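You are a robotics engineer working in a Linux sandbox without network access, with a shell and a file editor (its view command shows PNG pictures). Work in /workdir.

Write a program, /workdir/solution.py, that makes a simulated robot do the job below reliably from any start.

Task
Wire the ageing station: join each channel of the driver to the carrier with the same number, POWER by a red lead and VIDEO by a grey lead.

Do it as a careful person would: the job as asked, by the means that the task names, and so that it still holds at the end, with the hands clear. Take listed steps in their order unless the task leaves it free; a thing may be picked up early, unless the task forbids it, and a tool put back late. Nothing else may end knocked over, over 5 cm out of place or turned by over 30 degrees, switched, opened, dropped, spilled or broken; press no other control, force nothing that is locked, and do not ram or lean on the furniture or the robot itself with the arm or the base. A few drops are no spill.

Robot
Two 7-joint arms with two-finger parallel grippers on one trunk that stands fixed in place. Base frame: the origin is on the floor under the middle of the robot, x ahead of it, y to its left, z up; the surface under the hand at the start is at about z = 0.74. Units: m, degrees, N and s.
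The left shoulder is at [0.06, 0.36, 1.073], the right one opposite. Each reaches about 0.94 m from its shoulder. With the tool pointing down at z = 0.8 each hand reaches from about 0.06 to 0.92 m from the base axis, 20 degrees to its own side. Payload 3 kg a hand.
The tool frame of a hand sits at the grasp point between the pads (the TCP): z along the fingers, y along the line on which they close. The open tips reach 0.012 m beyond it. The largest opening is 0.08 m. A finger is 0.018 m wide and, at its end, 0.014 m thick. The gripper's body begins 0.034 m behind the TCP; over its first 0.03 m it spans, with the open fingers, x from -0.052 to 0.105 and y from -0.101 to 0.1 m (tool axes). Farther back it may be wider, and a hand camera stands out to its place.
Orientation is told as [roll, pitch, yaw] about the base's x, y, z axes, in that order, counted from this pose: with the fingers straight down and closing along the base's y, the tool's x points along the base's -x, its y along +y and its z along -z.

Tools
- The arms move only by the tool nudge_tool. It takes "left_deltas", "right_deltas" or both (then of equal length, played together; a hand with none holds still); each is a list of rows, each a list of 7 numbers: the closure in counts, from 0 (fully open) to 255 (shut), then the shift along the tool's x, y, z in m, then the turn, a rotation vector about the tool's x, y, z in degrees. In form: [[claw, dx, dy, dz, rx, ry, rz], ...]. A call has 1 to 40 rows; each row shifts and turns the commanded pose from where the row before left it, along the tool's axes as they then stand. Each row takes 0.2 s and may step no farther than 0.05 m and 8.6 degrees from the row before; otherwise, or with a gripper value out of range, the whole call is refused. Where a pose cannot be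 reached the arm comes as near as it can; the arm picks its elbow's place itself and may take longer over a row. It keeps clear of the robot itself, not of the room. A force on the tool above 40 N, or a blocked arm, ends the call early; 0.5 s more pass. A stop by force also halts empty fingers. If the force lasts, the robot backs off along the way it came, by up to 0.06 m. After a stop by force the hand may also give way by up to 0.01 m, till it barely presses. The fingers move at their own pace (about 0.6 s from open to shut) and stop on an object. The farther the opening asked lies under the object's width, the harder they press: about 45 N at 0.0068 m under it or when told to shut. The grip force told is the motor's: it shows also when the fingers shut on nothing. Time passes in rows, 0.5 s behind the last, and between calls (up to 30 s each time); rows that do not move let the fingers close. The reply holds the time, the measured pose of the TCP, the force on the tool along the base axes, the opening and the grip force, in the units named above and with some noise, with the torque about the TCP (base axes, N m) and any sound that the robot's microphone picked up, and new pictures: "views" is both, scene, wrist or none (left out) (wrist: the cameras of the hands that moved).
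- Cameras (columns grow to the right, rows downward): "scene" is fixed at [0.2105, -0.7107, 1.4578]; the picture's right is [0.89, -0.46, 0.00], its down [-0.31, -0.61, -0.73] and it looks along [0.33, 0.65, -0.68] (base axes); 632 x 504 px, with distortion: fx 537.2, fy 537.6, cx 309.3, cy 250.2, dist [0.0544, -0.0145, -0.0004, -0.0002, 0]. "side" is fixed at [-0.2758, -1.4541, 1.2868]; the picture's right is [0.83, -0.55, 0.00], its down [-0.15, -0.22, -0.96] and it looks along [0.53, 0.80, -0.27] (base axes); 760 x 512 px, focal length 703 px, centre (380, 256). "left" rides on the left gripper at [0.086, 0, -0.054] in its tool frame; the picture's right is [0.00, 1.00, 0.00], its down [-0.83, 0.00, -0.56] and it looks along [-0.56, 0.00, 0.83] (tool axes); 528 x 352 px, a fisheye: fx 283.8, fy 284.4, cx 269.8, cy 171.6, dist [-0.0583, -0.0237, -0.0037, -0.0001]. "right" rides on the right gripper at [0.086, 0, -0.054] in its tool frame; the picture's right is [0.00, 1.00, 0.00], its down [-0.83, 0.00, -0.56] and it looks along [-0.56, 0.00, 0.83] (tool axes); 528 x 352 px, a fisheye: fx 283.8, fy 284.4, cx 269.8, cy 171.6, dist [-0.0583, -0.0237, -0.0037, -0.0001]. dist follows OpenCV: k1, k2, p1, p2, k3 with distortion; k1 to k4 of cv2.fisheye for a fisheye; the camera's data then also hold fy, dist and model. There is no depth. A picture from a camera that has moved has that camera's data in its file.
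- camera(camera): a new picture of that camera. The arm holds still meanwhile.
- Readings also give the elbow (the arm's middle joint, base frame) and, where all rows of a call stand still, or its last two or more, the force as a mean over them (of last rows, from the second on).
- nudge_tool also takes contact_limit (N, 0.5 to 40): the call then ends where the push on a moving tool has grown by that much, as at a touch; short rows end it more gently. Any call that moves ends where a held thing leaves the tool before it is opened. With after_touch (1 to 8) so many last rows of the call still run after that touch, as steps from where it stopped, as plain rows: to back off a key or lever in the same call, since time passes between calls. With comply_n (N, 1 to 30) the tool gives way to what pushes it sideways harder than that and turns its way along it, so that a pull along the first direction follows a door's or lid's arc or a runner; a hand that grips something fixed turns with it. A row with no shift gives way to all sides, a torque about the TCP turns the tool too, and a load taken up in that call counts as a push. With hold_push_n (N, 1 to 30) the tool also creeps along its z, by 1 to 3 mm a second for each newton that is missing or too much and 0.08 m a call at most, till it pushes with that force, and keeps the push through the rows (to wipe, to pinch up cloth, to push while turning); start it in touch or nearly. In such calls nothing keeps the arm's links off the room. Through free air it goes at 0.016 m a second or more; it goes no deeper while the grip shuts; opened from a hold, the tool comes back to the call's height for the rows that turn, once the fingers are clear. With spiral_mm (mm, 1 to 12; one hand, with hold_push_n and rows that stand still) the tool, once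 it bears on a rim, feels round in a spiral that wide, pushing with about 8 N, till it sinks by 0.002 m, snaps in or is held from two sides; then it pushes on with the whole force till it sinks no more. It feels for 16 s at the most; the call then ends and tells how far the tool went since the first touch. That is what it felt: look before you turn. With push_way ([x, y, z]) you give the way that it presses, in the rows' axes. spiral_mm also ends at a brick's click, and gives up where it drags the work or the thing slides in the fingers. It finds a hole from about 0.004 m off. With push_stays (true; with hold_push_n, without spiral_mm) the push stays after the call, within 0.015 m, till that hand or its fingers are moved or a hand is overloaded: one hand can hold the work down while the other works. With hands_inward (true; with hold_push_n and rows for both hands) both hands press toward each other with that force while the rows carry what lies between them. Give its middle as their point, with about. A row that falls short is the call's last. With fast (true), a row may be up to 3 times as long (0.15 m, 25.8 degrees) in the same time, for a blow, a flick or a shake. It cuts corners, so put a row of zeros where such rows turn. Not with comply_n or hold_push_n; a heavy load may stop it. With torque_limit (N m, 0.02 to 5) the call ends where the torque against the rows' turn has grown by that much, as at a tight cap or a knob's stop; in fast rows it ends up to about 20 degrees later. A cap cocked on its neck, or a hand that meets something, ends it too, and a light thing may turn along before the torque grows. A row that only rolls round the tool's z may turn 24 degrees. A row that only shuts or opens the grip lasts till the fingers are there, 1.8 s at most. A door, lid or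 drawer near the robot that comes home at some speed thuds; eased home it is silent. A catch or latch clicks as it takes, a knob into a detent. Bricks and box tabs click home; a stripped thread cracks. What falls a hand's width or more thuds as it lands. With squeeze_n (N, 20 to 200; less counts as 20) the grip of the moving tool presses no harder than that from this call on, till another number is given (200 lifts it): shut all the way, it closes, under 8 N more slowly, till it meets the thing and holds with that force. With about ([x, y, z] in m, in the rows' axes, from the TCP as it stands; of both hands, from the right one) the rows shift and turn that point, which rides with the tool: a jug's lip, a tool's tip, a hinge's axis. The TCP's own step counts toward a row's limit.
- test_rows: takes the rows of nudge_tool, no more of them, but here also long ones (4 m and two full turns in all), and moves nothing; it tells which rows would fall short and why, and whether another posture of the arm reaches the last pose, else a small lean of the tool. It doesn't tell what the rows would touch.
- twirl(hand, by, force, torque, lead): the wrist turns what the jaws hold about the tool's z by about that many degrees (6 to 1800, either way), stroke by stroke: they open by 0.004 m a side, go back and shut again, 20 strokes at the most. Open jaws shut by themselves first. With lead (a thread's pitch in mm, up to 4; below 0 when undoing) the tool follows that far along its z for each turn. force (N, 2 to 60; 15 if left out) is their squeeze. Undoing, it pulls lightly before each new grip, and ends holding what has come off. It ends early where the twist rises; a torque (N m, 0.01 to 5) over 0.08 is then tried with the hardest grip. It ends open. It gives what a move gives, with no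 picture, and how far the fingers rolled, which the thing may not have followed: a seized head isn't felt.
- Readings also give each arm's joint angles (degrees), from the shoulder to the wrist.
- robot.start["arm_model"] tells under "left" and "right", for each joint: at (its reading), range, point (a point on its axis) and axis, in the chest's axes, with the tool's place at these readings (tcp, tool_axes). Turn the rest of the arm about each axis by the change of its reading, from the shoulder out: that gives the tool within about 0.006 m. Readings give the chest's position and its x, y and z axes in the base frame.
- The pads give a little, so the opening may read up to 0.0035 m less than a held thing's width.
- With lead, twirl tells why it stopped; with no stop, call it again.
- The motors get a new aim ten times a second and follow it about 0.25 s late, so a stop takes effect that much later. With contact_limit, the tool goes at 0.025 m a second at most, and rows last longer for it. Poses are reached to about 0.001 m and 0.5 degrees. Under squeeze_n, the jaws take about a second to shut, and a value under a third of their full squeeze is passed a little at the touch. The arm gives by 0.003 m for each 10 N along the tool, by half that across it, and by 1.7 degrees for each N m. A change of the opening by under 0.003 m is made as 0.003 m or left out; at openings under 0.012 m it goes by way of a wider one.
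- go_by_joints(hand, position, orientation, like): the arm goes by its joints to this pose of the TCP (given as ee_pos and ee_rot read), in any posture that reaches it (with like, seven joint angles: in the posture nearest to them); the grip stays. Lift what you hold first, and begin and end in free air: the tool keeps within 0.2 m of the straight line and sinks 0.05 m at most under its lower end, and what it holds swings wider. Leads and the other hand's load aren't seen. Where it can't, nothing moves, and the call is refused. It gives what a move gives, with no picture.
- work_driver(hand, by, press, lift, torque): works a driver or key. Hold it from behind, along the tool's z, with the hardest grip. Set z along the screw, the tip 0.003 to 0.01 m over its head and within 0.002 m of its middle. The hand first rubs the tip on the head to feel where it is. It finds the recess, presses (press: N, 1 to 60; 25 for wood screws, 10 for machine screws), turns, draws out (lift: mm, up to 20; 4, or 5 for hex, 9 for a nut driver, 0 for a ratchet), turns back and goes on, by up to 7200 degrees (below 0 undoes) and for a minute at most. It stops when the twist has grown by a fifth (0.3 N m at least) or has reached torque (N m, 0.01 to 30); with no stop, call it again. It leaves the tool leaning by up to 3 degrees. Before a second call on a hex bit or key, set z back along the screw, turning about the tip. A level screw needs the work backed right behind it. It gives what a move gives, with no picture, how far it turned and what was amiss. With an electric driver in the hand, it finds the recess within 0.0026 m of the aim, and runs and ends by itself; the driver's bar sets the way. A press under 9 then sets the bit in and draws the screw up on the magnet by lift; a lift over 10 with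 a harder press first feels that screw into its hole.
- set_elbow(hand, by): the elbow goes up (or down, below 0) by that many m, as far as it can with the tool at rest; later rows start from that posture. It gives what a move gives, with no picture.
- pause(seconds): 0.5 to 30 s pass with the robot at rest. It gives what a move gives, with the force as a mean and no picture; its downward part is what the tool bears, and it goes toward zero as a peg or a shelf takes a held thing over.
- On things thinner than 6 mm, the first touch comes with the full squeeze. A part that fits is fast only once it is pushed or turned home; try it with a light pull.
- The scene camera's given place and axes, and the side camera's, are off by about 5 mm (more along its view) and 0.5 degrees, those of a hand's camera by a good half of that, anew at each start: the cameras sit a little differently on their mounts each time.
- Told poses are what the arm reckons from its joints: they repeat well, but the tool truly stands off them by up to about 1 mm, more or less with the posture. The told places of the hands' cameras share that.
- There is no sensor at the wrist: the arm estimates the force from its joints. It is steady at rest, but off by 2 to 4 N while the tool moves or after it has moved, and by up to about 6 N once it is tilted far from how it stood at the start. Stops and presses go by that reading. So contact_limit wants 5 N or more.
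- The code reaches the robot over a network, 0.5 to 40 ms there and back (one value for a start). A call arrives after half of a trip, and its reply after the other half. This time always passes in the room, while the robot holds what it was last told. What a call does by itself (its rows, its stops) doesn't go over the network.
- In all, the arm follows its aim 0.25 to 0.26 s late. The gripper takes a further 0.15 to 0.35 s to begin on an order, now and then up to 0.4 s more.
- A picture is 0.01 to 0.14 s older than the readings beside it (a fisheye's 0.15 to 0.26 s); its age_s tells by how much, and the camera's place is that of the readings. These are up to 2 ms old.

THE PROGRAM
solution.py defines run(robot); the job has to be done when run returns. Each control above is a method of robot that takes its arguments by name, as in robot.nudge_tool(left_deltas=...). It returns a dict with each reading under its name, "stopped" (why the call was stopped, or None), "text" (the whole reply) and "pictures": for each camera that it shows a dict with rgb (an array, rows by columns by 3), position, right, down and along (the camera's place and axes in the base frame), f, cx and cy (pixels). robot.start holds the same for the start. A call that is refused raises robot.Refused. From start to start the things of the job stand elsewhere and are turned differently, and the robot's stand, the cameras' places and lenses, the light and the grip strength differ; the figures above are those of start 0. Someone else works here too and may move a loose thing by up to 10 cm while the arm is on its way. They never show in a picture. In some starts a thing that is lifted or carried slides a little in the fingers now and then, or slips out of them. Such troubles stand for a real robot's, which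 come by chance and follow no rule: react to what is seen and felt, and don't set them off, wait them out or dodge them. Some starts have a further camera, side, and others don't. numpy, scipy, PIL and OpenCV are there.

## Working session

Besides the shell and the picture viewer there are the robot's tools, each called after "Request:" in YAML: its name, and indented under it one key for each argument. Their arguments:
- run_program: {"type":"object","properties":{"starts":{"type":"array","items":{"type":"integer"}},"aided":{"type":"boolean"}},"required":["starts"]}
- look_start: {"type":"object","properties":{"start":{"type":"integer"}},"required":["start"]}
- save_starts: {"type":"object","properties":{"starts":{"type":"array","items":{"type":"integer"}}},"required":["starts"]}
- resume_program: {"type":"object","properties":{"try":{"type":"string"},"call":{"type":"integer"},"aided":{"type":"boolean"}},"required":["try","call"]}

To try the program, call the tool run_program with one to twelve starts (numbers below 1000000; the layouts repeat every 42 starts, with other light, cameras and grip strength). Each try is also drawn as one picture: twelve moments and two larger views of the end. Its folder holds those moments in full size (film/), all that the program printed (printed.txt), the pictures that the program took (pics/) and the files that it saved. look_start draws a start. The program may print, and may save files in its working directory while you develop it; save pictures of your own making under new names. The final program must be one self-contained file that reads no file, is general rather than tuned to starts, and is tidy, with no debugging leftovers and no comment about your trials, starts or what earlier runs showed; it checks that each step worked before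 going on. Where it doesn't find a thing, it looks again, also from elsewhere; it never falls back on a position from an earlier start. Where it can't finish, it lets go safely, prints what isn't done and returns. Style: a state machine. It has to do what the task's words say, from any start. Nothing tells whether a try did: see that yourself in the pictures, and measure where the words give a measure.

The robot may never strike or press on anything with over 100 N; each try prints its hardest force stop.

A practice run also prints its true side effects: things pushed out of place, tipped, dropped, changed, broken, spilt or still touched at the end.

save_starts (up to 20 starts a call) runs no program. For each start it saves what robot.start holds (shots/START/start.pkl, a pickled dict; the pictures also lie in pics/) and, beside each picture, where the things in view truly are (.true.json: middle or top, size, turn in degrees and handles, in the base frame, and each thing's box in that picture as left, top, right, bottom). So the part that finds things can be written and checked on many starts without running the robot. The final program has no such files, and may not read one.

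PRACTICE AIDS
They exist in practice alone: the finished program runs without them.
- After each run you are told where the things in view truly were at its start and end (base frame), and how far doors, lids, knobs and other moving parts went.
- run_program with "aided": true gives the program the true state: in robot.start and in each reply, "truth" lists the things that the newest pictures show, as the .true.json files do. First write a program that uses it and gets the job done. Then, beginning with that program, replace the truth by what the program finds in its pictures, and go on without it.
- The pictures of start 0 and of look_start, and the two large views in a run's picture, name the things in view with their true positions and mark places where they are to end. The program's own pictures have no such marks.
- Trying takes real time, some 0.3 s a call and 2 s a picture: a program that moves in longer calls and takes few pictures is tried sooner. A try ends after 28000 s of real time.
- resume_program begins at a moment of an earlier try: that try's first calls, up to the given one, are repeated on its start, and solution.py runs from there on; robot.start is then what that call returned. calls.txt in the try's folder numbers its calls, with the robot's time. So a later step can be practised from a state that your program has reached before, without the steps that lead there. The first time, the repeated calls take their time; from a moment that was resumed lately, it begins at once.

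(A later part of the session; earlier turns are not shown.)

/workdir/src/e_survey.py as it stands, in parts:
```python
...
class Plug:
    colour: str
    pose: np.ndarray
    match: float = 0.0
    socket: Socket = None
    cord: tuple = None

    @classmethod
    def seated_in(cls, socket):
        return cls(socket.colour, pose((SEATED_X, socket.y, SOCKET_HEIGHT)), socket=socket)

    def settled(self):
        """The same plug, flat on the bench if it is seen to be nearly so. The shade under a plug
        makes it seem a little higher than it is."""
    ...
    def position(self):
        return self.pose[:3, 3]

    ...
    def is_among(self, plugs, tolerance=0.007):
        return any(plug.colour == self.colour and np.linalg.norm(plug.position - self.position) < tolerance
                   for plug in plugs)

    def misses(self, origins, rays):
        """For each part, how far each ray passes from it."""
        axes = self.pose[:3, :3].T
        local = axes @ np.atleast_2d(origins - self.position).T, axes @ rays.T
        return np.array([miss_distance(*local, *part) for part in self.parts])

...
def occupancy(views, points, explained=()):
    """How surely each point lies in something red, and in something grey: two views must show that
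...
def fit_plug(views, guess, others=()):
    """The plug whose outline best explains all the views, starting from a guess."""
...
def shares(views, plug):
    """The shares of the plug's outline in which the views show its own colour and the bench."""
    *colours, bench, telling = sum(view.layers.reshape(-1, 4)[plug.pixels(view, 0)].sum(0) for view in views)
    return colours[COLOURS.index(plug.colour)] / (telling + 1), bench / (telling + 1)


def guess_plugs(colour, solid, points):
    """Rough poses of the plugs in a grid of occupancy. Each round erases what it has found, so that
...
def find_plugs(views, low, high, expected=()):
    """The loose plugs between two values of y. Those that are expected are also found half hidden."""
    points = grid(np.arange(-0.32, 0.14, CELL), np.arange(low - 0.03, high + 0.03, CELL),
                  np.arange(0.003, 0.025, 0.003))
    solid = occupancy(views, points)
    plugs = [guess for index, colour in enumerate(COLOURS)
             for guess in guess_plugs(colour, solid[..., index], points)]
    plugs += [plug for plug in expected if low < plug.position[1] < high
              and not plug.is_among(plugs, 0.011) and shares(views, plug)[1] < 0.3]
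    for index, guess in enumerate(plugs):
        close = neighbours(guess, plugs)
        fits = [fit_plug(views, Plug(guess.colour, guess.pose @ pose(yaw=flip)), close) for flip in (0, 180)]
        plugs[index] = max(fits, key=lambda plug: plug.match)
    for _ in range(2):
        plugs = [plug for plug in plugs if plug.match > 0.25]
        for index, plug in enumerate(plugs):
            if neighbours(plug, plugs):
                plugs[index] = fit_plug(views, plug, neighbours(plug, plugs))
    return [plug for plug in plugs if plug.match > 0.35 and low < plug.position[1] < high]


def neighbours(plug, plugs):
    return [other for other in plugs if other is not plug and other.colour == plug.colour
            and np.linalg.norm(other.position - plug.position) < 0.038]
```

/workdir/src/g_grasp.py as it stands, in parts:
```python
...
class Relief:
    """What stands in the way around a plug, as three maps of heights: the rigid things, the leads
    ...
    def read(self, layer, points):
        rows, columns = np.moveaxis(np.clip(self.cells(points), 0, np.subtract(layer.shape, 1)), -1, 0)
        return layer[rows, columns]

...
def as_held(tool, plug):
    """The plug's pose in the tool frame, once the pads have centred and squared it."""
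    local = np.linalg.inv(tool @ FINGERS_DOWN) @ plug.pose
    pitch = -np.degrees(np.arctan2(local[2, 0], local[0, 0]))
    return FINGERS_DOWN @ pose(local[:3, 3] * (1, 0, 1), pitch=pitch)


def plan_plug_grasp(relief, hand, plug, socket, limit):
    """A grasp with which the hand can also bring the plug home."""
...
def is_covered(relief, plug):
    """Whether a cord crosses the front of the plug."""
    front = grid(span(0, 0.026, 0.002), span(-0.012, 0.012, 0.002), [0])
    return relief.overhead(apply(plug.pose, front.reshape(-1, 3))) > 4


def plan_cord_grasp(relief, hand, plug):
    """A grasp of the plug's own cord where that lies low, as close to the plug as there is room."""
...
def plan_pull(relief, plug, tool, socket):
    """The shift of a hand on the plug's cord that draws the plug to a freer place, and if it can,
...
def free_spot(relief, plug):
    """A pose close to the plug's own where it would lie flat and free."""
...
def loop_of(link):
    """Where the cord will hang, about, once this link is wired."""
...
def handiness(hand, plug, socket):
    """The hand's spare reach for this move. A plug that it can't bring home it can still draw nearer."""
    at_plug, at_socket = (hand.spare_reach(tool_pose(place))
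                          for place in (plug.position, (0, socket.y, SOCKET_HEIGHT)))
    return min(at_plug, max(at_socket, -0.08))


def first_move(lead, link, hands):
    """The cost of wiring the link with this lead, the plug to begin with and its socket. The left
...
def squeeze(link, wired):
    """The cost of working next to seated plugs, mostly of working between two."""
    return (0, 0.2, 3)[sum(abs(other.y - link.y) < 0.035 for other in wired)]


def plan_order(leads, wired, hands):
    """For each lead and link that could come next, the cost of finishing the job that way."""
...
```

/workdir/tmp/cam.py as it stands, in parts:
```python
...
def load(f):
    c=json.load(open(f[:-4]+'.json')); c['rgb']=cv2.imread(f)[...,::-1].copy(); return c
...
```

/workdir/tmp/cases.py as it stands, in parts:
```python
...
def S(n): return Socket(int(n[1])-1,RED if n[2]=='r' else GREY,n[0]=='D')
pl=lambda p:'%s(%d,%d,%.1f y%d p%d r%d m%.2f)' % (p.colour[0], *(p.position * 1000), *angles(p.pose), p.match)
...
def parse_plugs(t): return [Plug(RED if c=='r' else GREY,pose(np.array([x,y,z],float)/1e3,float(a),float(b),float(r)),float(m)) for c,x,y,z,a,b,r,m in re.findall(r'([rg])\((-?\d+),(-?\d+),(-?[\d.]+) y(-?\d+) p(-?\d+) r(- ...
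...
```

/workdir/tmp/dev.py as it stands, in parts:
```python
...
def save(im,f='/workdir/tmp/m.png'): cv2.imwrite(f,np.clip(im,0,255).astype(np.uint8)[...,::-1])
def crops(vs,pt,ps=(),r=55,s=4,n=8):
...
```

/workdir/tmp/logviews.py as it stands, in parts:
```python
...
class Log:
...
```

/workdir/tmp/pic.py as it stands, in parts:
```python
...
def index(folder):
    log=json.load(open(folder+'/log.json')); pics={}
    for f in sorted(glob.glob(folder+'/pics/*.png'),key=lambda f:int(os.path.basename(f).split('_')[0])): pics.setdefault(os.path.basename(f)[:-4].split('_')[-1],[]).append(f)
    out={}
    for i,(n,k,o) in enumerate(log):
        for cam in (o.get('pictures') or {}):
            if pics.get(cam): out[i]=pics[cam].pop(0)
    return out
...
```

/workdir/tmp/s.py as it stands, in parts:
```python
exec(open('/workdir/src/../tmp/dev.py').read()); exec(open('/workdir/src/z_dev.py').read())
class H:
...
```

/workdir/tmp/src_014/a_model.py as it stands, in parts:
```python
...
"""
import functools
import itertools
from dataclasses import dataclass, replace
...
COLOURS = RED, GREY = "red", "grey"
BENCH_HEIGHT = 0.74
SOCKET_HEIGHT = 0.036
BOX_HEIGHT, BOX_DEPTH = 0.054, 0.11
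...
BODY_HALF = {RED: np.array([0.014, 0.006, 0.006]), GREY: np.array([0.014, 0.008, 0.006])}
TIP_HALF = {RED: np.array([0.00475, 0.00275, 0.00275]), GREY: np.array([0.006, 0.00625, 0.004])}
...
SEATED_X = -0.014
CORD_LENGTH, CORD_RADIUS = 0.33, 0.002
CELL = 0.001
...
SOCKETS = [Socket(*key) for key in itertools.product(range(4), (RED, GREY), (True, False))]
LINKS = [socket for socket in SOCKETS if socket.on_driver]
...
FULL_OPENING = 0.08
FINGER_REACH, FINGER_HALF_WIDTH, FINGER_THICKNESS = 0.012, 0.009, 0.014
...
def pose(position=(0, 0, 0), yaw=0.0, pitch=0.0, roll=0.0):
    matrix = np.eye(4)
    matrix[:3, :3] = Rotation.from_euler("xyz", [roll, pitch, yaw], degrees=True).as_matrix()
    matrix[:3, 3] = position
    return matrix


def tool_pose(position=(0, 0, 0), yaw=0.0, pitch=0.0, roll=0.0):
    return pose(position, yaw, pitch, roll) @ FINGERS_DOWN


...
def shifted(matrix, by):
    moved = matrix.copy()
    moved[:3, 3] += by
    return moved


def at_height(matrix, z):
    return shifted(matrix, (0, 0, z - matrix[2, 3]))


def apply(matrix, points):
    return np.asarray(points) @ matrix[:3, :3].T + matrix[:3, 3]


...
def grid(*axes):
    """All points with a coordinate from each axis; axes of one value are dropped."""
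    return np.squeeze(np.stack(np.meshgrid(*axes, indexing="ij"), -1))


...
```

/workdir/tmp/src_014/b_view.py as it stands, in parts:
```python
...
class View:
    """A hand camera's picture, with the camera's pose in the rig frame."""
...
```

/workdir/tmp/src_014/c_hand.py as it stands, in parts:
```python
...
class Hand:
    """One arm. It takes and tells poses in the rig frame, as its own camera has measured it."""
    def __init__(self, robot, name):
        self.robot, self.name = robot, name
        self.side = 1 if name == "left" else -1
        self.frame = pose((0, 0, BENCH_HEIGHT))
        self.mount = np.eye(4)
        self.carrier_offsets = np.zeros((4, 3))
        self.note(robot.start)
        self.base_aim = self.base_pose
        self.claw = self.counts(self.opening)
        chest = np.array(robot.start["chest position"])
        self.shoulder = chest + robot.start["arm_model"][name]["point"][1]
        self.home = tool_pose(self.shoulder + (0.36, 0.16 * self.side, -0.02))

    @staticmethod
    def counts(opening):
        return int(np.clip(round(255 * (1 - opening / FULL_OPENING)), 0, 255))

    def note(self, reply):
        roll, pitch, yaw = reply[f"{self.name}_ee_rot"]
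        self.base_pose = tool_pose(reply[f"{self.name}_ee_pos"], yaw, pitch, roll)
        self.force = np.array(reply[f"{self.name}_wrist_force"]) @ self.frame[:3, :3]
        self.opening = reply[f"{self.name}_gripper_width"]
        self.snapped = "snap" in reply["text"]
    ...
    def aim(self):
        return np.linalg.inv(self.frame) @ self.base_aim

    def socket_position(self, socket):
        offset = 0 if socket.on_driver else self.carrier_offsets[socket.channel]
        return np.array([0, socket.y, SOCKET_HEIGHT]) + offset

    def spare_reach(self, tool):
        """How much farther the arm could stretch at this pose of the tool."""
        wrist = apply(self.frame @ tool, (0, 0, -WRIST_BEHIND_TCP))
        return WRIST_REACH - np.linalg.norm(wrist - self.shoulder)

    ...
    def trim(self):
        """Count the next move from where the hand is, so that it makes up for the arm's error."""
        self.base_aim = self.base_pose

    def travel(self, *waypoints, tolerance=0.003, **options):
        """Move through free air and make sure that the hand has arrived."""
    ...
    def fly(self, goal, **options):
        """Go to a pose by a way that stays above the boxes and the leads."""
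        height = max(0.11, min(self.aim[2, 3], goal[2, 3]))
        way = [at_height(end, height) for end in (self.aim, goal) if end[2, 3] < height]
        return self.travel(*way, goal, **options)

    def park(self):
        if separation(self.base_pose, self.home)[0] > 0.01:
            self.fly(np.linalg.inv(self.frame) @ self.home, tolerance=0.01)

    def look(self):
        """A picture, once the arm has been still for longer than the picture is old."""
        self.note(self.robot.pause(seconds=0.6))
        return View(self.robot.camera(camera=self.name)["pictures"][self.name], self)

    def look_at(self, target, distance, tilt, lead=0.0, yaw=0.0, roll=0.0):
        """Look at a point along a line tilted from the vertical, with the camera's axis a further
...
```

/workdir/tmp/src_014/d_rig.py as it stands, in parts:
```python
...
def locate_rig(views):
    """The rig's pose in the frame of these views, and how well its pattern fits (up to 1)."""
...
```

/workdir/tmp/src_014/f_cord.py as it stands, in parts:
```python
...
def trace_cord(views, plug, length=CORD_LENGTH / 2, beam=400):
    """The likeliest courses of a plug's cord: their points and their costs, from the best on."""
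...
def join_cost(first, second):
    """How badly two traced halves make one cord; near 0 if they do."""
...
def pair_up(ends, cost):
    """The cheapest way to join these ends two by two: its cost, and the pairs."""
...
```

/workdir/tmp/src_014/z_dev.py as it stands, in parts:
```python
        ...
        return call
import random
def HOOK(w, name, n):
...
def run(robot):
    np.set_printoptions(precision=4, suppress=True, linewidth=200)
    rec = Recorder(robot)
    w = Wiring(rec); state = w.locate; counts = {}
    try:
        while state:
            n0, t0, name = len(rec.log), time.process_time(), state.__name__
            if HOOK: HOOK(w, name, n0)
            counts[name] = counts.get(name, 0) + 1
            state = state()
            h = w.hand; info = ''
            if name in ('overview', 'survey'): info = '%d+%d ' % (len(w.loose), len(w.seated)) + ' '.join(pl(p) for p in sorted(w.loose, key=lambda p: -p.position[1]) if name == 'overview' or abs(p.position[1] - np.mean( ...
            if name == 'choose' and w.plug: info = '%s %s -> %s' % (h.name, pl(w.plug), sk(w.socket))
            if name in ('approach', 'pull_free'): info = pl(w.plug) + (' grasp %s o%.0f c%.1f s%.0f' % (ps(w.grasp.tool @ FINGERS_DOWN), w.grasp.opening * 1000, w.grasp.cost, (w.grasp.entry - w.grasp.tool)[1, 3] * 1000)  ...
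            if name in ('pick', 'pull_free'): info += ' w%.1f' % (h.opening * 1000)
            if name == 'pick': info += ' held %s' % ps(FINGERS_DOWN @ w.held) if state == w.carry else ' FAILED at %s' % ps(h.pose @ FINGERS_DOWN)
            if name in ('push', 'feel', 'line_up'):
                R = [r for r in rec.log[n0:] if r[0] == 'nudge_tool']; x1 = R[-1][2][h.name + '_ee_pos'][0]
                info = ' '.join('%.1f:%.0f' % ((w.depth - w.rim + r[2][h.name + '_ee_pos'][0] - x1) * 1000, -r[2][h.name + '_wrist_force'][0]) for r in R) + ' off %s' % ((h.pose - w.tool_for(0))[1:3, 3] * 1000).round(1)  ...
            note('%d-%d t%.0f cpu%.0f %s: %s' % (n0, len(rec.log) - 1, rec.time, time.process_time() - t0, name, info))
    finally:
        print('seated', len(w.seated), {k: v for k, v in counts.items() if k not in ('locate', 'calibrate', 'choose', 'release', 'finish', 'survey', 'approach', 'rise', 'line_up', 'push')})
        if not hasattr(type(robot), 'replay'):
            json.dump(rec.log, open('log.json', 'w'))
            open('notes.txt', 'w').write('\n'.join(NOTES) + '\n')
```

```bash
cd /workdir && cat > src/h_job.py <<'EOF'


# ---------------------------------------------------------------- the job

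# Views of the sockets: y, tilt of the line of sight, lead of the camera's axis, yaw and roll.
SOCKET_VIEWS = ((0.30, 54, 4, 0, 0), (0.25, 50, -11, 0, 0), (0.19, 52, 2, -25, 0), (0.19, 52, 2, 25, 0),
                (0.12, 50, 4, 0, 18), (0.12, 50, 4, 0, -18), (0.05, 54, 4, 0, 0), (-0.03, 54, 4, 0, 0))
CARRY_HEIGHT, CLEAR_HEIGHT = 0.062, 0.18
FIRM_PUSH, HARDEST_PUSH = 18, 33
GOOD_GRASP = 6.0
ROUNDS_PER_PLUG, ROUNDS_IN_ALL = 36, 160


class Wiring:
    """The state machine. Each state is a method that does one step and returns the next state."""

    def __init__(self, robot):
        self.robot = robot
        self.hands = [Hand(robot, "left"), Hand(robot, "right")]
        self.hand = self.hands[0]
        self.views = [View(robot.start["pictures"][hand.name], hand) for hand in self.hands]
        self.lookouts = [0.7, 0.8, 0.6]
        self.loose, self.seated, self.proud = [], set(), {}
        self.partner_places = {}
        self.presses = collections.Counter()
        self.surveyed, self.overviewed = None, False
        self.plug = self.socket = self.relief = self.grasp = self.held = None
        self.idle_force, self.felt = None, False
        self.rounds = self.all_rounds = self.misses = self.pulls = 0

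    def run(self):
        state = self.locate
        while state:
            try:
                state = state()
            except self.robot.Refused as refusal:
                print(f"The robot refused a move: {refusal}")
                state = self.report if state in (self.give_up, self.finish) else self.give_up

    def use(self, hand):
        for other in self.hands:
            if other is not hand:
                other.park()
        self.hand = hand

    def each_hand(self):
        for hand in sorted(self.hands, key=lambda hand: hand is not self.hand):
            self.use(hand)
            yield hand

    # ------------------------------------------------------------ finding the boxes

    def locate(self):
        rig, score = locate_rig(self.views)
        if score < 0.3:
            return self.search
        for hand in self.hands:
            hand.frame = hand.frame @ rig
        return self.calibrate

    def search(self):
        """Look for the boxes again, from other places."""
        if not self.lookouts:
            print("The driver and the carriers were not found.")
            return self.finish
        x, self.views = self.lookouts.pop(0), []
        for hand in self.hands:
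            hand.forget_rig()
        for hand in self.each_hand():
            self.views += [hand.look_at(np.array([x, hand.side * y, BOX_HEIGHT]), 0.36, 25, 5)
                           for y in (0.1, 0.3)]
        self.views = [view for view in self.views if view]
        return self.locate

    def calibrate(self):
        for hand in self.each_hand():
            views = [hand.look_at(np.array([0, hand.side * y, SOCKET_HEIGHT]), 0.14, *how)
                     for y, *how in SOCKET_VIEWS]
            if calibrate(hand, [view for view in views if view]) < 20:
                return self.search
        return self.overview

    # ------------------------------------------------------------ looking at the leads

    def look_down(self, y):
        return self.hand.look_at(np.array([-0.125, y, 0]), 0.29, 1, 13)

    def look_across(self, y):
        return self.hand.look_at(np.array([-0.1, y, 0]), 0.3, 42, 3)

    def overview(self):
        """Look at the whole bench, each hand at its own side, and check every socket."""
        views = []
        for hand in self.each_hand():
            views += [self.look_down(hand.side * y) for y in (0.06, 0.22, 0.38)]
            views += [self.look_across(hand.side * y) for y in (0.32, 0.12)]
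        self.views = [view for view in views if view]
        gaps = {socket: gap_at(self.views, socket) for socket in SOCKETS}
        self.seated = {socket for socket in SOCKETS if gaps[socket] is not None}
        self.proud = {socket: gaps[socket] for socket in self.seated if gaps[socket] > 0.0033}
        self.loose = track_plugs(self.views, -0.5, 0.5, self.loose, self.seated)
        self.surveyed, self.overviewed = None, True
        return self.choose

    def survey(self):
        """Look at the chosen plug and its surroundings from three sides."""
        y = self.plug.position[1]
        side = 1 if self.hand.aim[1, 3] > y else -1
        views = [self.look_down(y + 0.13 * side), self.look_across(y), self.look_down(y - 0.13 * side)]
        self.views = [view for view in views if view]
        self.loose = track_plugs(self.views, y - 0.2, y + 0.2, self.loose, self.seated)
        self.surveyed = y
        return self.choose

    def is_surveyed(self, plug):
        return self.surveyed is not None and abs(plug.position[1] - self.surveyed) < 0.06

    # ------------------------------------------------------------ choosing

    def leads(self):
        """The pairs of plugs that share a cord; a seated plug comes first in its pair."""
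        @functools.lru_cache(maxsize=None)
        def cost(first, second):
            if second.socket:
                return np.inf
            if first.socket:
                apart = np.linalg.norm(second.position - self.partner_places.get(first.socket, first.position))
            else:
                apart = max(np.linalg.norm(second.position - first.position) - 0.05, 0)
            return min(join_cost(first.cord, second.cord), 14) + min(apart / 0.02, 10)

        ends = [Plug.seated_in(socket) for socket in self.seated if socket.mate not in self.seated]
        for plug in ends:
            plug.cord = trace_cord(self.views, plug)
        return [pair for colour in COLOURS
                for pair in pair_up([plug for plug in ends + self.loose if plug.colour == colour], cost)[1]]

    def next_move(self):
        """The plug and the socket that come next, or None. A lead that is begun is finished first."""
        leads = self.leads()
        for first, second in leads:
            if first.socket:
                return second, first.socket.mate
        wired = [link for link in LINKS if {link, link.mate} & self.seated]
        outlook = plan_order(leads, wired, self.hands)
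        if not outlook:
            return None
        moves = {job: first_move(*job, self.hands)[1:] for job in outlook}
        lead, link = min(outlook, key=lambda job: outlook[job] - 3 * self.is_surveyed(moves[job][0]))
        plug, socket = moves[lead, link]
        self.partner_places[socket] = lead[lead[0] is plug].position
        return plug, socket

    def choose(self):
        self.rounds, self.all_rounds = self.rounds + 1, self.all_rounds + 1
        if self.rounds > ROUNDS_PER_PLUG or self.all_rounds > ROUNDS_IN_ALL:
            return self.finish
        for self.socket in self.proud:
            if self.presses[self.socket] < 3:
                return self.press_home
        complete = len(self.seated) == len(SOCKETS)
        if not self.overviewed and (complete or len(self.loose) + len(self.seated) < len(SOCKETS)):
            return self.overview
        if complete:
            return self.finish
        move = self.next_move()
        if not move:
            return self.scan
        self.plug, self.socket = move
        spare = {hand: handiness(hand, *move) for hand in self.hands}
        self.use(max(spare, key=lambda hand: spare[hand] + 0.03 * (hand is self.hand and spare[hand] > 0)))
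        return self.approach if self.is_surveyed(self.plug) else self.survey

    def scan(self):
        """A plug is missing: survey the bench stretch by stretch, and look at it all in between."""
        stretch = self.rounds % 7
        if stretch == 6:
            return self.overview
        y = -0.375 + 0.15 * stretch + 0.02 * (self.rounds // 7 - 2)
        self.use(self.hands[int(y < 0)])
        self.plug = Plug(RED, pose((0, y, 0)))
        return self.survey

    # ------------------------------------------------------------ picking up

    def plan(self):
        """Plan a grasp of the plug. The more often it has been pulled about, the worse one will do,
        but not if such grasps have just failed."""
        others = [plug for plug in self.loose if not plug.is_among([self.plug])]
        self.relief = Relief(self.views, self.plug, others, self.seated)
        limit = (GOOD_GRASP + 3 * self.pulls) * (1 - self.misses / 2)
        self.grasp = plan_plug_grasp(self.relief, self.hand, self.plug.settled(), self.socket, limit)
        return self.grasp

    def hover(self):
        return self.hand.fly(shifted(self.grasp.entry, (0, 0, 0.05)), opening=self.grasp.opening)

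    def approach(self):
        """Go above the plug, and see from there whether it still lies as it did."""
        self.surveyed = None
        if self.plan():
            self.hover()
            view = self.hand.look()
        else:
            view = self.hand.look_at(self.plug.position, 0.17, 30, 12) or self.hand.look()
        if shares([view], self.plug)[1] > 0.35:
            return self.choose
        self.views.append(view)
        self.loose.remove(self.plug)
        self.plug = fit_plug(self.views, self.plug, neighbours(self.plug, self.loose))
        self.plug.cord = trace_cord(self.views, self.plug)
        self.loose.append(self.plug)
        return self.pick if self.plan() else self.pull_free

    def take(self, narrowest, widest):
        """Go down and close the fingers. Tells whether they hold something of such a width."""
        hand, tool, entry = self.hand, self.grasp.tool, self.grasp.entry
        if not hand.travel(shifted(entry, (0, 0, 0.05)), opening=self.grasp.opening):
            return False
        hand.move(shifted(entry, (0, 0, 0.035)))
        hand.trim()
        if not hand.move(entry, at_height(tool, entry[2, 3]), step=0.005, contact_limit=10):
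            return False
        hand.trim()
        hand.move(tool, step=0.003, contact_limit=8)
        if hand.pose[2, 3] > tool[2, 3] + self.grasp.leeway:
            return False
        hand.move(rest=2, opening=0)
        return narrowest - 0.0022 < hand.opening < widest + 0.0003

    def pick(self):
        width = 2 * BODY_HALF[self.plug.colour][1]
        self.misses += 1
        if not self.take(width, width):
            return self.let_go
        self.held = as_held(self.hand.pose, self.plug.settled())
        return self.carry

    def pull_free(self):
        """Draw a plug that can't be gripped where it lies to a freer place, by its own cord."""
        self.misses, self.pulls = 0, self.pulls + 1
        self.grasp = plan_cord_grasp(self.relief, self.hand, self.plug)
        if not self.grasp or not self.hover():
            return self.rise
        if self.take(2 * CORD_RADIUS, 0.008):
            raised = shifted(self.hand.aim, (0, 0, 0.004))
            goal = shifted(raised, plan_pull(self.relief, self.plug, raised, self.socket))
            self.hand.move(raised, goal, shifted(goal, (0, 0, -0.002)), step=0.005, contact_limit=10)
        return self.let_go

    def let_go(self):
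        if self.hand.claw == 255:
            self.hand.move(rest=2, opening=max(self.hand.opening + 0.007, 0.014))
        return self.rise

    def rise(self):
        """Go up until no cord can still hang on a finger. If one does, slip out from under it."""
        hand = self.hand
        for turn in (0, 50, -50, 0):
            start, idle = hand.aim, hand.force
            if hand.move(at_height(start, CLEAR_HEIGHT), step=0.01, contact_limit=11):
                break
            pull = (hand.force - idle) * (1, 1, 0)
            slack = at_height(hand.pose, max(hand.pose[2, 3] - 0.04, 0.08))
            slack = shifted(slack, 0.03 * pull / (np.linalg.norm(pull) + 1))
            hand.move(slack, step=0.01, contact_limit=11)
            hand.move(tool_pose(hand.aim[:3, 3], turn), opening=FULL_OPENING, contact_limit=11)
        return self.choose

    # ------------------------------------------------------------ plugging in

    def tool_for(self, x, z=None):
        """The tool's pose that holds the plug square to its socket, this far from home."""
        place = self.hand.socket_position(self.socket) + (SEATED_X + x, 0, 0)
        return (pose(place) if z is None else at_height(pose(place), z)) @ np.linalg.inv(self.held)

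    def holds_plug(self):
        return self.hand.opening > 2 * BODY_HALF[self.plug.colour][1] - 0.003

    @property
    def depth(self):
        """How far the held plug still is from home, below 0."""
        return (self.hand.pose @ self.held)[0, 3] - self.hand.socket_position(self.socket)[0] - SEATED_X

    @property
    def rim(self):
        """The depth at which the plug's tip reaches the front of the box."""
        return -2 * TIP_HALF[self.socket.colour][0]

    @property
    def thrust(self):
        return (self.idle_force - self.hand.force)[0]

    def step_in(self):
        self.hand.move(shifted(self.hand.aim, (0.002, 0, 0)))

    def carry(self):
        hand = self.hand
        way = [shifted(hand.aim, (0, 0, 0.003))]
        if is_covered(self.relief, self.plug):
            way.append(shifted(way[0], (0, 0, 0.005) - 0.025 * self.plug.pose[:3, 0] * (1, 1, 0)))
        ahead = self.tool_for(-0.04, CARRY_HEIGHT)
        lifted = at_height(way[-1], ahead[2, 3])
        way += [lifted, shifted(lifted, (min(ahead[0, 3] - lifted[0, 3], 0), 0, 0)), ahead, self.tool_for(-0.03)]
        arrived = hand.move(*way, step=0.01, turn=4, contact_limit=min(10 + 1.5 * self.rounds, 22))
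        if not self.holds_plug():
            return self.let_go
        return self.line_up if arrived else self.put_down

    def line_up(self):
        for gap in (0.01, 0.006, 0.0035):
            self.hand.trim()
            self.hand.move(self.tool_for(self.rim - gap), step=0.004, contact_limit=12)
        self.idle_force, self.felt = self.hand.force, False
        return self.push if self.holds_plug() else self.let_go

    def push(self):
        """Push in small steps until the plug snaps home."""
        for _ in range(25):
            self.step_in()
            if self.hand.snapped:
                return self.bed_in
            if self.thrust > 11 and self.depth < self.rim + 0.002 and not self.felt:
                return self.feel
            if self.thrust > HARDEST_PUSH or self.depth > 0.008 or not self.holds_plug():
                break
        return self.withdraw

    def feel(self):
        """The tip bears on the front of the box: feel round for the hole."""
        hand = self.hand
        self.felt = True
        hand.move(hand.pose, rest=1)
        hand.move(rest=2, hold_push_n=12, spiral_mm=6, push_way=self.held[:3, 0].tolist())
        hand.trim()
        if hand.snapped:
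            return self.bed_in
        return self.push if self.depth > self.rim + 0.001 else self.withdraw

    def bed_in(self):
        """The plug has snapped in: push on until it bears firmly."""
        for _ in range(5):
            self.step_in()
            if self.thrust > FIRM_PUSH:
                break
        self.seated.add(self.socket)
        self.loose.remove(self.plug)
        self.rounds = self.misses = self.pulls = 0
        self.overviewed = False
        return self.release

    def release(self):
        """Open the fingers no wider than the plugs on both sides allow."""
        hand = self.hand
        hand.move(hand.pose, rest=1)
        beside = [np.sign(other.y - self.socket.y) for other in self.seated
                  if 0 < abs(other.y - self.socket.y) < 0.035]
        hand.move(rest=2, opening=hand.opening + (0.009, 0.006, 0.0042)[len(beside)])
        hand.move(shifted(hand.aim, (0, -0.001 * sum(beside), 0)))
        return self.rise

    def withdraw(self):
        """Draw a plug back that hasn't snapped in. If it stays behind, the next overview will tell."""
        self.overviewed = False
        self.hand.trim()
        self.hand.move(shifted(self.hand.aim, (-0.03 - self.depth, 0, 0)), step=0.004)
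        return self.put_down if self.holds_plug() else self.let_go

    def put_down(self):
        hand = self.hand
        tool = shifted(free_spot(self.relief, self.plug), (0, 0, 0.001)) @ np.linalg.inv(self.held)
        height = max(hand.aim[2, 3], tool[2, 3] + CARRY_HEIGHT * (hand.aim[2, 3] > 0.035))
        hand.move(at_height(hand.aim, height), at_height(tool, height), step=0.01, turn=4, contact_limit=14)
        hand.move(at_height(hand.aim, tool[2, 3]), step=0.005, contact_limit=8)
        return self.let_go

    def press_home(self):
        """Put the fingers astride the cord behind a plug that stands out, and push on its shoulders."""
        self.use(self.hands[int(self.socket.y < 0)])
        hand, gap = self.hand, self.proud.pop(self.socket)
        self.presses[self.socket] += 1
        self.overviewed = False
        for pitch in (0, -7, -14, -21):
            self.held = np.linalg.inv(tool_pose((-0.023, 0, -0.004), pitch=pitch) @ pose((0, 0, -FINGER_REACH)))
            if hand.spare_reach(self.tool_for(0)) > 0:
                break
        behind = self.tool_for(-gap - 0.006)
        hand.fly(shifted(behind, (0, 0, 0.03)), opening=0.015)
        hand.trim()
        if hand.move(behind, step=0.004, contact_limit=8):
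            hand.move(rest=2, opening=0.007)
            self.idle_force = hand.force
            while self.thrust < HARDEST_PUSH and (hand.aim @ self.held)[0, 3] < SEATED_X + 0.012:
                self.step_in()
            hand.move(behind, step=0.004)
            hand.move(rest=2, opening=0.015)
        return self.rise

    # ------------------------------------------------------------ ending

    def give_up(self):
        self.let_go()
        self.rise()
        return self.finish

    def finish(self):
        for hand in self.hands:
            hand.park()
        return self.report

    def report(self):
        for socket in SOCKETS:
            if socket not in self.seated:
                print(f"Not done: there is no plug in {socket}.")
            elif socket in self.proud:
                print(f"Not done: the plug in {socket} is not quite home.")


def run(robot):
    Wiring(robot).run()
EOF
python3 - <<'EOF'
p='/workdir/src/a_model.py'; s=open(p).read()
s=s.replace('import functools\n','import collections\nimport functools\n'); open(p,'w').write(s)
p='/workdir/src/c_hand.py'; s=open(p).read()
s=s.replace('''        self.frame = pose((0, 0, BENCH_HEIGHT))
        self.mount = np.eye(4)
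        self.carrier_offsets = np.zeros((4, 3))
        self.note''','''        self.forget_rig()
        self.note''')
s=s.replace('''    @staticmethod
    def counts''','''    def forget_rig(self):
        self.frame = pose((0, 0, BENCH_HEIGHT))
        self.mount = np.eye(4)
        self.carrier_offsets = np.zeros((4, 3))

    @staticmethod
    def counts''')
open(p,'w').write(s)
p='/workdir/src/e_survey.py'; s=open(p).read()
s=s.replace('''    match: float = 0.0
''','''    match: float = 0.0
    trust: float = 2.0
''')
s=s.replace('''def neighbours(plug, plugs):''','''def track_plugs(views, low, high, known, seated):
    """The loose plugs after a new look at those between two values of y. If there seem to be more
    than the job has, the most doubtful ones are left out."""
    found = find_plugs(views, low, high, known)
    for plug in found:
        plug.cord = trace_cord(views, plug)
        plug.trust = plug.match + shares(views, plug)[0] + 0.4 * plug.is_among(known, 0.01)
    unseen = [plug for plug in known if not low + 0.03 < plug.position[1] < high - 0.03
              and not plug.is_among(found, 0.02) and shares(views, plug)[1] < 0.5]
    ranked = sorted(found + unseen, key=lambda plug: -plug.trust)
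    vacant = collections.Counter(socket.colour for socket in SOCKETS if socket not in seated)
    return [plug for colour in COLOURS
            for plug in [plug for plug in ranked if plug.colour == colour][:vacant[colour]]]


def gap_at(views, socket):
    """How far the plug in this socket seems to stand out, or None if the socket is empty."""
    near = sorted(views, key=lambda view: abs(view.position[1] - socket.y))[:5]
    plug = fit_plug(near, Plug.seated_in(socket))
    return SEATED_X - plug.position[0] if plug.match > -0.8 else None


def neighbours(plug, plugs):''')
open(p,'w').write(s)
EOF
cat > tmp/t14.py <<'EOF'
exec(open('/workdir/tmp/cases.py').read())
sk=lambda s:('D' if s.on_driver else 'C') + str(s.channel + 1) + s.colour[0]
for run in sys.argv[1:]:
    L=Log('/workdir/runs/'+run,globals()); loose=[]; seated=set(); far=[]
    for l in L.notes:
        m=re.match(r'(\d+)-(\d+) t\d+ cpu\d+ (\w+): (.*)',l)
        if not m: continue
        a,b,name,t=int(m[1]),int(m[2]),m[3],m[4]
        if name in('choose','approach') and parse_plugs(t): target=parse_plugs(t)[0]
        if name=='choose' and '->' in t: sock=S(t.split()[-1])
        if name=='release': seated.add(sock); loose=[p for p in loose if not p.is_among([target],0.01)]
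        if name=='overview':
            vs=L.views(a,b); g={s:gap_at(vs,s) for s in SOCKETS}; ms={s:fit_plug(sorted(vs,key=lambda v:abs(v.position[1]-s.y))[:5],Plug.seated_in(s)).match for s in SOCKETS}
            print(run,a,'sockets ok',{s for s in g if g[s] is not None}==seated,'gaps',np.round(sorted(1e3*g[s] for s in seated if g[s] is not None),1),'match in %.2f out %.2f'%(min([ms[s] for s in seated]+[9]),max([ms[s] for s in SOCKETS if s not in seated]+[-9])))
        if name=='survey' or (name=='overview' and not loose):
            vs=L.views(a,b); y=target.position[1] if name=='survey' else 0; lo,hi=(y-0.2,y+0.2) if name=='survey' else (-0.5,0.5)
            old=loose; loose=track_plugs(vs,lo,hi,loose,seated)
            far+=[shares(vs,p)[1] for p in old if p in loose]
            if len(loose)+len(seated)!=16: print(run,a,len(loose),len(seated),'lost',[pl(p)+' b%.2f o%.2f'%shares(vs,p)[::-1] for p in old if not p.is_among(loose,0.02)],'window %.0f'%(y*1e3))
    print(run,'far bench shares',np.sort(far)[-6:].round(2))
EOF
(python3 tmp/t14.py 014_start0 014_start5 014_start1 > tmp/o1.txt 2>&1 &) ; timeout 570 python3 tmp/t14.py 014_start7 014_start4 014_start11 > tmp/o2.txt 2>&1; cat tmp/o1.txt tmp/o2.txt
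```

```text
014_start7 51 sockets ok True gaps [] match in 9.00 out -3.11
014_start7 119 14 1 lost ['g(-185,-340,8.1 y-10 p-2 r-9 m0.59) b0.53 o0.45'] window 120
014_start7 155 13 2 lost [] window 24
014_start7 193 11 3 lost ['g(-86,69,7.4 y-11 p0 r-1 m0.61) b0.21 o0.44'] window 69
014_start7 229 11 4 lost [] window 243
014_start7 267 10 5 lost ['g(-162,200,7.3 y27 p-2 r-6 m0.72) b0.77 o0.22'] window 200
014_start7 306 9 6 lost ['r(-41,390,6.2 y-22 p0 r0 m0.72) b0.54 o0.00'] window -170
014_start7 347 8 7 lost [] window -124
014_start7 387 7 8 lost [] window -29
014_start7 424 6 9 lost [] window -67
014_start7 far bench shares [0.21 0.21 0.23 0.23 0.26 0.38]
014_start4 51 sockets ok True gaps [] match in 9.00 out -2.73
014_start4 231 12 3 lost ['r(-109,-66,6.6 y-38 p-1 r1 m0.71) b0.89 o0.00', 'g(-85,23,6.8 y-6 p0 r0 m0.70) b0.09 o0.61'] window -66
014_start4 far bench shares [0.26 0.26 0.27 0.3  0.3  0.31]
014_start11 51 sockets ok True gaps [] match in 9.00 out -2.82
014_start11 216 12 3 lost ['r(-181,355,6.8 y18 p-3 r8 m0.77) b0.76 o0.00'] window -131
014_start11 255 11 4 lost ['r(-191,-150,7.9 y-10 p0 r4 m0.78) b0.84 o0.11'] window -93
014_start11 293 10 5 lost ['r(-110,-103,8.2 y19 p2 r-2 m0.78) b0.88 o0.04'] window -104
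014_start11 333 9 6 lost [] window -341
014_start11 371 8 7 lost [] window -381
014_start11 410 7 8 lost [] window -17
014_start11 450 6 9 lost [] window -61
014_start11 471 6 9 lost ['r(-76,-61,6.3 y8 p-1 r-2 m0.70) b0.89 o0.02'] window -61
014_start11 508 4 10 lost ['g(-73,66,9.0 y-10 p-6 r-4 m0.63) b0.17 o0.51'] window 66
014_start11 545 4 11 lost [] window 110
014_start11 far bench shares [0.3  0.3  0.31 0.32 0.37 0.38]
```

```bash
cd /workdir && cat tmp/o1.txt; cat > tmp/t16.py <<'EOF'
exec(open('/workdir/tmp/cases.py').read())
rows=[]
for run,a,txt,y in (('014_start7',193,'g(-86,69,7.4 y-11 p0 r-1 m0.61)',0.069),('014_start4',231,'g(-85,23,6.8 y-6 p0 r0 m0.70)',-0.066),('014_start11',508,'g(-73,66,9.0 y-10 p-6 r-4 m0.63)',0.066)):
    L=Log('/workdir/runs/'+run,globals()); vs=L.views(a,a+8); p=parse_plugs(txt)[0]
    points = grid(np.arange(-0.32, 0.14, CELL), np.arange(y-0.23, y+0.23, CELL), np.arange(0.003, 0.025, 0.003))
    solid=occupancy(vs,points); gs=guess_plugs(GREY,solid[...,1],points)
    near=[g for g in gs if np.linalg.norm(g.position-p.position)<0.04]
    print(run,len(vs),'guesses',[pl(g) for g in near],'direct',pl(fit_plug(vs,p)), 'fits',[[pl(fit_plug(vs,Plug(GREY,g.pose@pose(yaw=f)),neighbours(g,gs))) for f in (0,180)] for g in near])
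    rows.append(crops(vs,p.position,[fit_plug(vs,p)],r=45,s=4))
w=max(r.shape[1] for r in rows); save(np.vstack([np.pad(r,((0,0),(0,w-r.shape[1]),(0,0))) for r in rows]))
EOF
python3 tmp/t16.py
```

```text
014_start7 3 guesses ['g(-74,69,6.0 y9 p0 r0 m0.00)'] direct g(-85,68,8.2 y0 p-2 r-10 m0.59) fits [['g(-82,68,7.6 y0 p0 r6 m0.54)', 'g(-79,68,7.9 y-176 p-3 r0 m0.13)']]
014_start4 3 guesses ['g(-74,23,12.0 y170 p0 r0 m0.00)'] direct g(-85,23,7.2 y-6 p0 r1 m0.63) fits [['g(-78,22,6.4 y171 p0 r-2 m0.14)', 'g(-82,23,6.6 y-6 p1 r0 m0.60)']]
014_start11 3 guesses ['g(-71,66,21.0 y170 p0 r0 m0.00)'] direct g(-73,66,7.8 y-11 p-3 r-7 m0.62) fits [['g(-72,66,9.0 y168 p4 r4 m0.17)', 'g(-73,66,8.0 y-10 p-2 r-5 m0.64)']]
```

View /workdir/tmp/m.png

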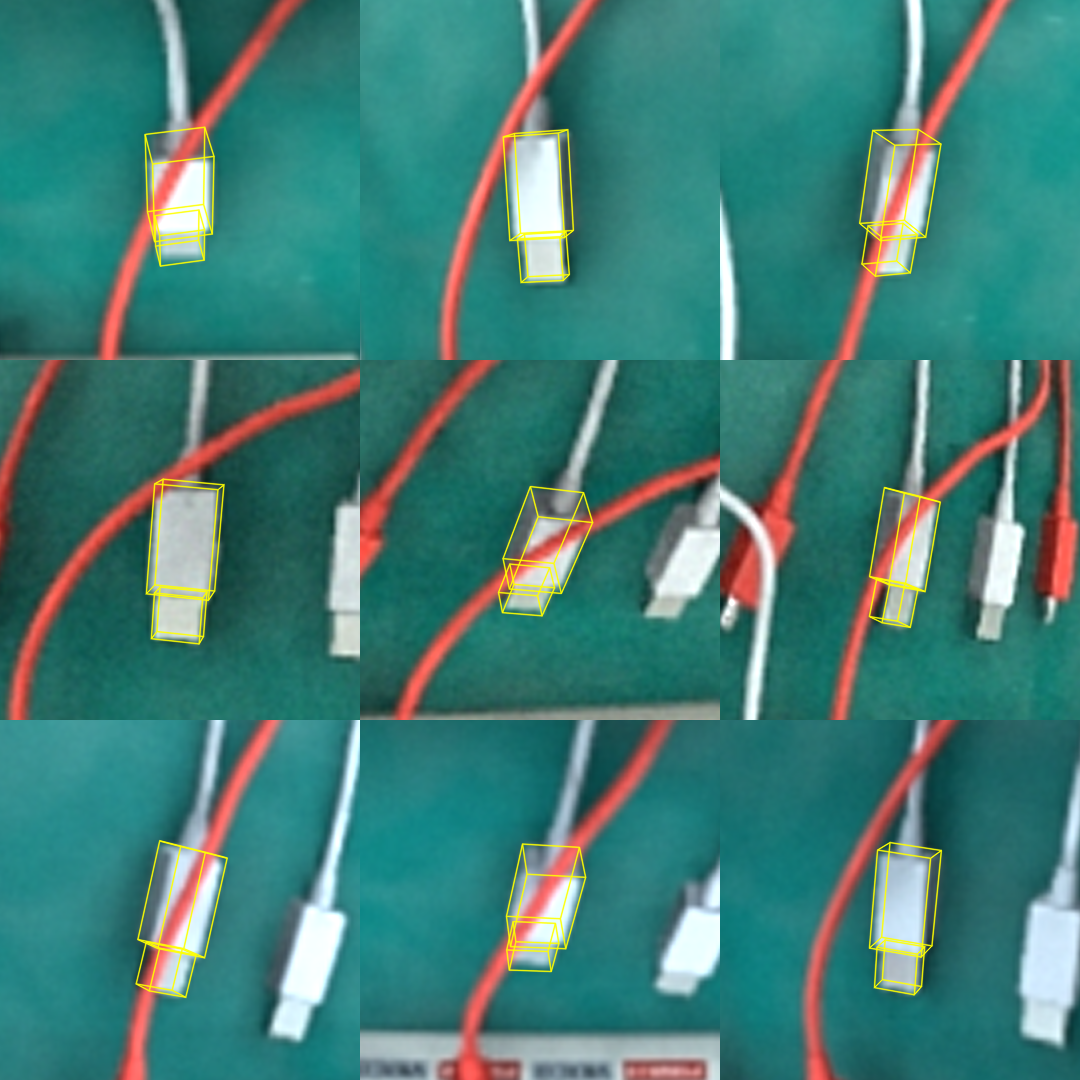

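```bash
cd /workdir && python3 - <<'EOF'
p='/workdir/src/e_survey.py'; s=open(p).read()
s=s.replace('''    plugs = [guess for index, colour in enumerate(COLOURS)
             for guess in guess_plugs(colour, solid[..., index], points)]
    plugs += [plug for plug in expected if low < plug.position[1] < high
              and not plug.is_among(plugs, 0.011) and shares(views, plug)[1] < 0.3]
''','''    plugs = [plug for plug in expected if low < plug.position[1] < high and shares(views, plug)[1] < 0.28]
    plugs += [guess for index, colour in enumerate(COLOURS)
              for guess in guess_plugs(colour, solid[..., index], points)
              if not any(plug.overlaps(guess) for plug in plugs)]
''')
s=s.replace('''    def misses(self, origins, rays):''','''    def overlaps(self, other):
        along, across, _ = abs(apply(np.linalg.inv(self.pose), other.position))
        return other.colour == self.colour and along < 0.022 and across < 0.009

    def misses(self, origins, rays):''')
s=s.replace('''    unseen = [plug for plug in known if not low + 0.03 < plug.position[1] < high - 0.03
              and not plug.is_among(found, 0.02) and shares(views, plug)[1] < 0.5]
''','''
    def is_unchecked(plug):
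        outside = max(low - plug.position[1], plug.position[1] - high)
        return outside > 0.08 or outside > -0.03 and shares(views, plug)[1] < 0.5

    unseen = [plug for plug in known if is_unchecked(plug) and not plug.is_among(found, 0.02)]
''')
open(p,'w').write(s)
EOF
python3 tmp/t14.py 014_start0 014_start5 014_start1 > tmp/o1.txt 2>&1 & timeout 570 python3 tmp/t14.py 014_start7 014_start4 014_start11 > tmp/o2.txt 2>&1; wait; cat tmp/o1.txt tmp/o2.txt
```

```text
Still running in the background as job /tmp/bash_jobs.1000/b15f342cfcea (pid 4796).
```

```bash
cd /workdir && python3 - <<'EOF'
p='/workdir/src/z_dev.py'; s=open(p).read()
a=s.index('import random'); b=s.index('def run(robot):')
s=s[:a]+'HOOK = None\n\n'+s[b:]
s=s.replace("abs(p.position[1] - np.mean(w.surveyed)) < 0.2)","abs(p.position[1] - w.surveyed) < 0.2) + ' proud ' * bool(w.proud) + ' '.join('%s %.1f' % (sk(k), v * 1000) for k, v in w.proud.items())")
s=s.replace("if name == 'choose' and w.plug: info =","if name == 'choose' and state in (w.survey, w.approach): info =")
s=s.replace("if name in ('push', 'feel', 'line_up'):","if name in ('push', 'feel', 'line_up', 'bed_in', 'press_home'):")
s=s.replace("x1 = R[-1][2][h.name + '_ee_pos'][0]","R = [r for r in R if h.name + '_deltas' in r[1]]; x1 = R[-1][2][h.name + '_ee_pos'][0]")
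s=s.replace("'line_up', 'push')})","'line_up', 'push', 'bed_in', 'report')})")
s=s.replace("            state = state()\n","            state = state()\n            if name == 'pick' and state == w.carry or name == 'line_up': LOOK(w)\n")
s=s.replace("HOOK = None\n","HOOK = None\ndef LOOK(w): pass\n")
open(p,'w').write(s)
EOF
cat > tmp/t10.py <<'EOF'
exec(open('/workdir/tmp/dev.py').read())
sk=lambda s:('D' if s.on_driver else 'C') + str(s.channel + 1) + s.colour[0]
def clearance(plug,link):
    loop=loop_of(link); return np.linalg.norm(loop-(plug.position[:2]-0.002*plug.pose[:2,0]),axis=1).min()
def hands_of(s):
    st=pickle.load(open(f'/workdir/shots/{s}/start.pkl','rb'))
    class R: start=st
    hs=[Hand(R,n) for n in('left','right')]
    rig,score=locate_rig([View(st['pictures'][h.name],h) for h in hs])
    for h in hs: h.frame=h.frame@rig
    return hs
if len(sys.argv)>1: exec(open(sys.argv[1]).read())
tot=[]
for s,L in sorted(pickle.load(open('/workdir/tmp/layouts.pkl','rb')).items()):
    leads=[tuple(Plug(*p) for p in l) for l in L]; wired=[]; txt=[]; t=time.time(); hands=hands_of(s)
    while leads:
        o=plan_order(leads,wired,hands); lead,link=min(o,key=o.get); _,p,sock=first_move(lead,link,hands); q=lead[lead[0] is p]
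        cl=[min([clearance(x,w) for w in wired]+[0.099]) for x in (p,q)]; own=abs(sock.y-q.position[1])
        tot+=[min(cl[0],1),min(cl[1],own)]
        rc=min(max(handiness(h,*m) for h in hands) for m in ((p,sock),(q,sock.mate)))
        txt.append('%d>%s'%(p.position[1]*1e3,sk(sock))+''.join('[%s%d]'%(n,v*1e3) for n,v in zip('abo',cl+[own]) if v<0.028)+'S'*(squeeze(link,wired)>1)+('R%d'%(rc*1e3))*int(rc<-0.02)+'L'*int(abs(p.position[1]-sock.y)>0.22))
        leads.remove(lead); wired.append(link)
    print(s,'x%.2f'%hands[0].frame[0,3],' '.join(txt))
tot=np.array(tot); print([(tot<x).sum() for x in (0.012,0.02,0.028,0.04)],len(tot))
EOF
sleep 200; cat tmp/o1.txt tmp/o2.txt; python3 tmp/t10.py
```

```text
014_start0 51 sockets ok True gaps [] match in 9.00 out -2.98
014_start0 199 12 3 lost ['r(-95,-80,7.1 y32 p0 r0 m0.75) b0.64 o0.06'] window 194
014_start0 246 sockets ok True gaps [-0.1  0.2  0.3  0.7] match in 0.35 out -2.84
014_start0 467 sockets ok True gaps [0.  0.1 0.5 0.6 0.7 1.4 1.7] match in 0.33 out -3.00
014_start0 535 sockets ok True gaps [-0.1  0.5  0.7  0.8  1.2  1.3  1.6  2.3] match in 0.35 out -2.88
014_start0 far bench shares [0.4  0.47 0.59 0.7  0.71 0.73]
014_start5 51 sockets ok True gaps [] match in 9.00 out -2.74
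014_start5 259 sockets ok True gaps [0.1 0.3 0.5 1.1] match in 0.35 out -2.47
014_start5 329 sockets ok True gaps [0.1 0.4 0.5 0.9 1.7] match in 0.34 out -2.57
014_start5 490 sockets ok True gaps [0.2 0.2 0.3 0.4 0.4 0.6 1.4 2. ] match in 0.37 out -2.56
014_start5 558 sockets ok True gaps [0.1 0.2 0.3 0.4 0.8 0.8 1.1 1.7 2. ] match in 0.37 out -2.77
014_start5 far bench shares [0.31 0.32 0.33 0.34 0.5  0.66]
014_start1 51 sockets ok True gaps [] match in 9.00 out -2.64
014_start1 589 sockets ok True gaps [0.3 0.3 0.4 0.4 0.5 0.6 0.6 0.7 0.8 0.8 1.2 2.1 2.4] match in 0.39 out -2.91
014_start1 658 sockets ok True gaps [0.1 0.1 0.3 0.4 0.4 0.5 0.7 0.7 0.9 1.1 1.3 1.4 1.7 2.5] match in 0.35 out -2.96
014_start1 far bench shares [0.17 0.18 0.18 0.18 0.21 0.23]
'r(-157,89,4.3 y-166 p2 r-2 m0.70) b0.19 o0.41'] window -11
014_start5 329 sockets ok True gaps [0.1 0.4 0.5 0.9 1.7] match in 0.34 out -2.57
014_start5 362 9 5 lost [] window -65
014_start5 398 8 6 lost [] window -329
014_start5 439 7 7 lost [] window -370
014_start5 481 7 8 lost [] window 52
014_start5 490 sockets ok True gaps [0.2 0.2 0.3 0.4 0.4 0.6 1.4 2. ] match in 0.37 out -2.56
014_start5 521 7 8 lost [] window 52
014_start5 558 sockets ok True gaps [0.1 0.2 0.3 0.4 0.8 0.8 1.1 1.7 2. ] match in 0.37 out -2.77
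014_start5 590 6 9 lost ['r(-158,89,4.3 y9 p-3 r-8 m0.44) b0.49 o0.38'] window 98
014_start5 628 5 10 lost [] window 103
014_start5 744 3 12 lost ['g(-73,202,8.0 y31 p-2 r2 m0.64) b0.13 o0.48'] window 157
014_start5 far bench shares [0.31 0.32 0.32 0.33 0.34 0.34]
014_start1 51 sockets ok True gaps [] match in 9.00 out -2.64
014_start1 589 sockets ok True gaps [0.3 0.3 0.4 0.4 0.5 0.6 0.6 0.7 0.8 0.8 1.2 2.1 2.4] match in 0.39 out -2.91
014_start1 658 sockets ok True gaps [0.1 0.1 0.3 0.4 0.4 0.5 0.7 0.7 0.9 1.1 1.3 1.4 1.7 2.5] match in 0.35 out -2.96
014_start1 far bench shares [0.17 0.18 0.18 0.18 0.2  0.22]
014_start7 51 sockets ok True gaps [] match in 9.00 out -3.11
014_start7 far bench shares [0.23 0.26 0.26 0.38 0.5  0.53]
014_start4 51 sockets ok True gaps [] match in 9.00 out -2.73
014_start4 far bench shares [0.26 0.26 0.27 0.3  0.3  0.31]
014_start11 51 sockets ok True gaps [] match in 9.00 out -2.82
014_start11 far bench shares [0.27 0.3  0.32 0.36 0.37 0.76]
0 x0.64 151>C1r 240>C1g 63>C2g[a23] 344>D2r[a21]SL -169>C3g -78>C3r[a10]S -233>D4r -334>D4gL
1 x0.69 -228>D4r 64>C1g 167>C2r 241>D2g[a21][b25]L 363>D1rL -148>D4g -68>C3r -321>D3gSL
2 x0.69 160>C2r 76>C2g[a24][b21] -224>D4r 235>D1g 322>D1r -166>D4g -55>C3r -348>D3gSL
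3 x0.74 -177>C3g -79>C3r[a18][b26] -273>C4r[b26] 53>C2g 168>C2r[a9][b23] 227>D1g 356>D1rR-23L -322>D4g
4 x0.74 -156>C3g -58>C3r[a17] -242>C4r 69>C2g 104>D2r[b4] 256>C1g 325>D1rL -342>D4gL
5 x0.64 143>C1r 98>C1g[a11] -248>C4r -189>C3g -55>C3r[a23] 162>D2g 290>D2rSL -329>D4gL
7 x0.79 164>C2rR-24 69>C2g[a5]R-30 -66>C3r 242>C1g 347>D1rL -169>C3g[b1] -232>D4r -295>D4g
11 x0.74 94>D2r 66>D2g[a7] -130>D4g -94>D4r -61>C3r -341>D3gSL 240>C1g 312>D1r
25 x0.79 178>C2rR-20 221>D1gR-32 379>D1rL 72>C2g[a7] -40>D3r -152>C3g[a17][b14] -231>D4r -339>D4gL
36 x0.74 47>D2g -21>C2rL -153>C3g 3>C3rS -252>C4r[b25] -293>D4g 247>C1g 330>D1rL
38 x0.74 -143>D4r -150>D3g -80>C3r[a4] 139>C1r -300>D4g 245>C1g 53>C2g 320>D2r[a26]SL
39 x0.69 -237>C4r -184>D3g -377>D4gL -68>C3r[a15] 148>C1r 137>D1g[a23] 59>C2g 244>D2rS
[np.int64(9), np.int64(14), np.int64(27), np.int64(44)] 192
```

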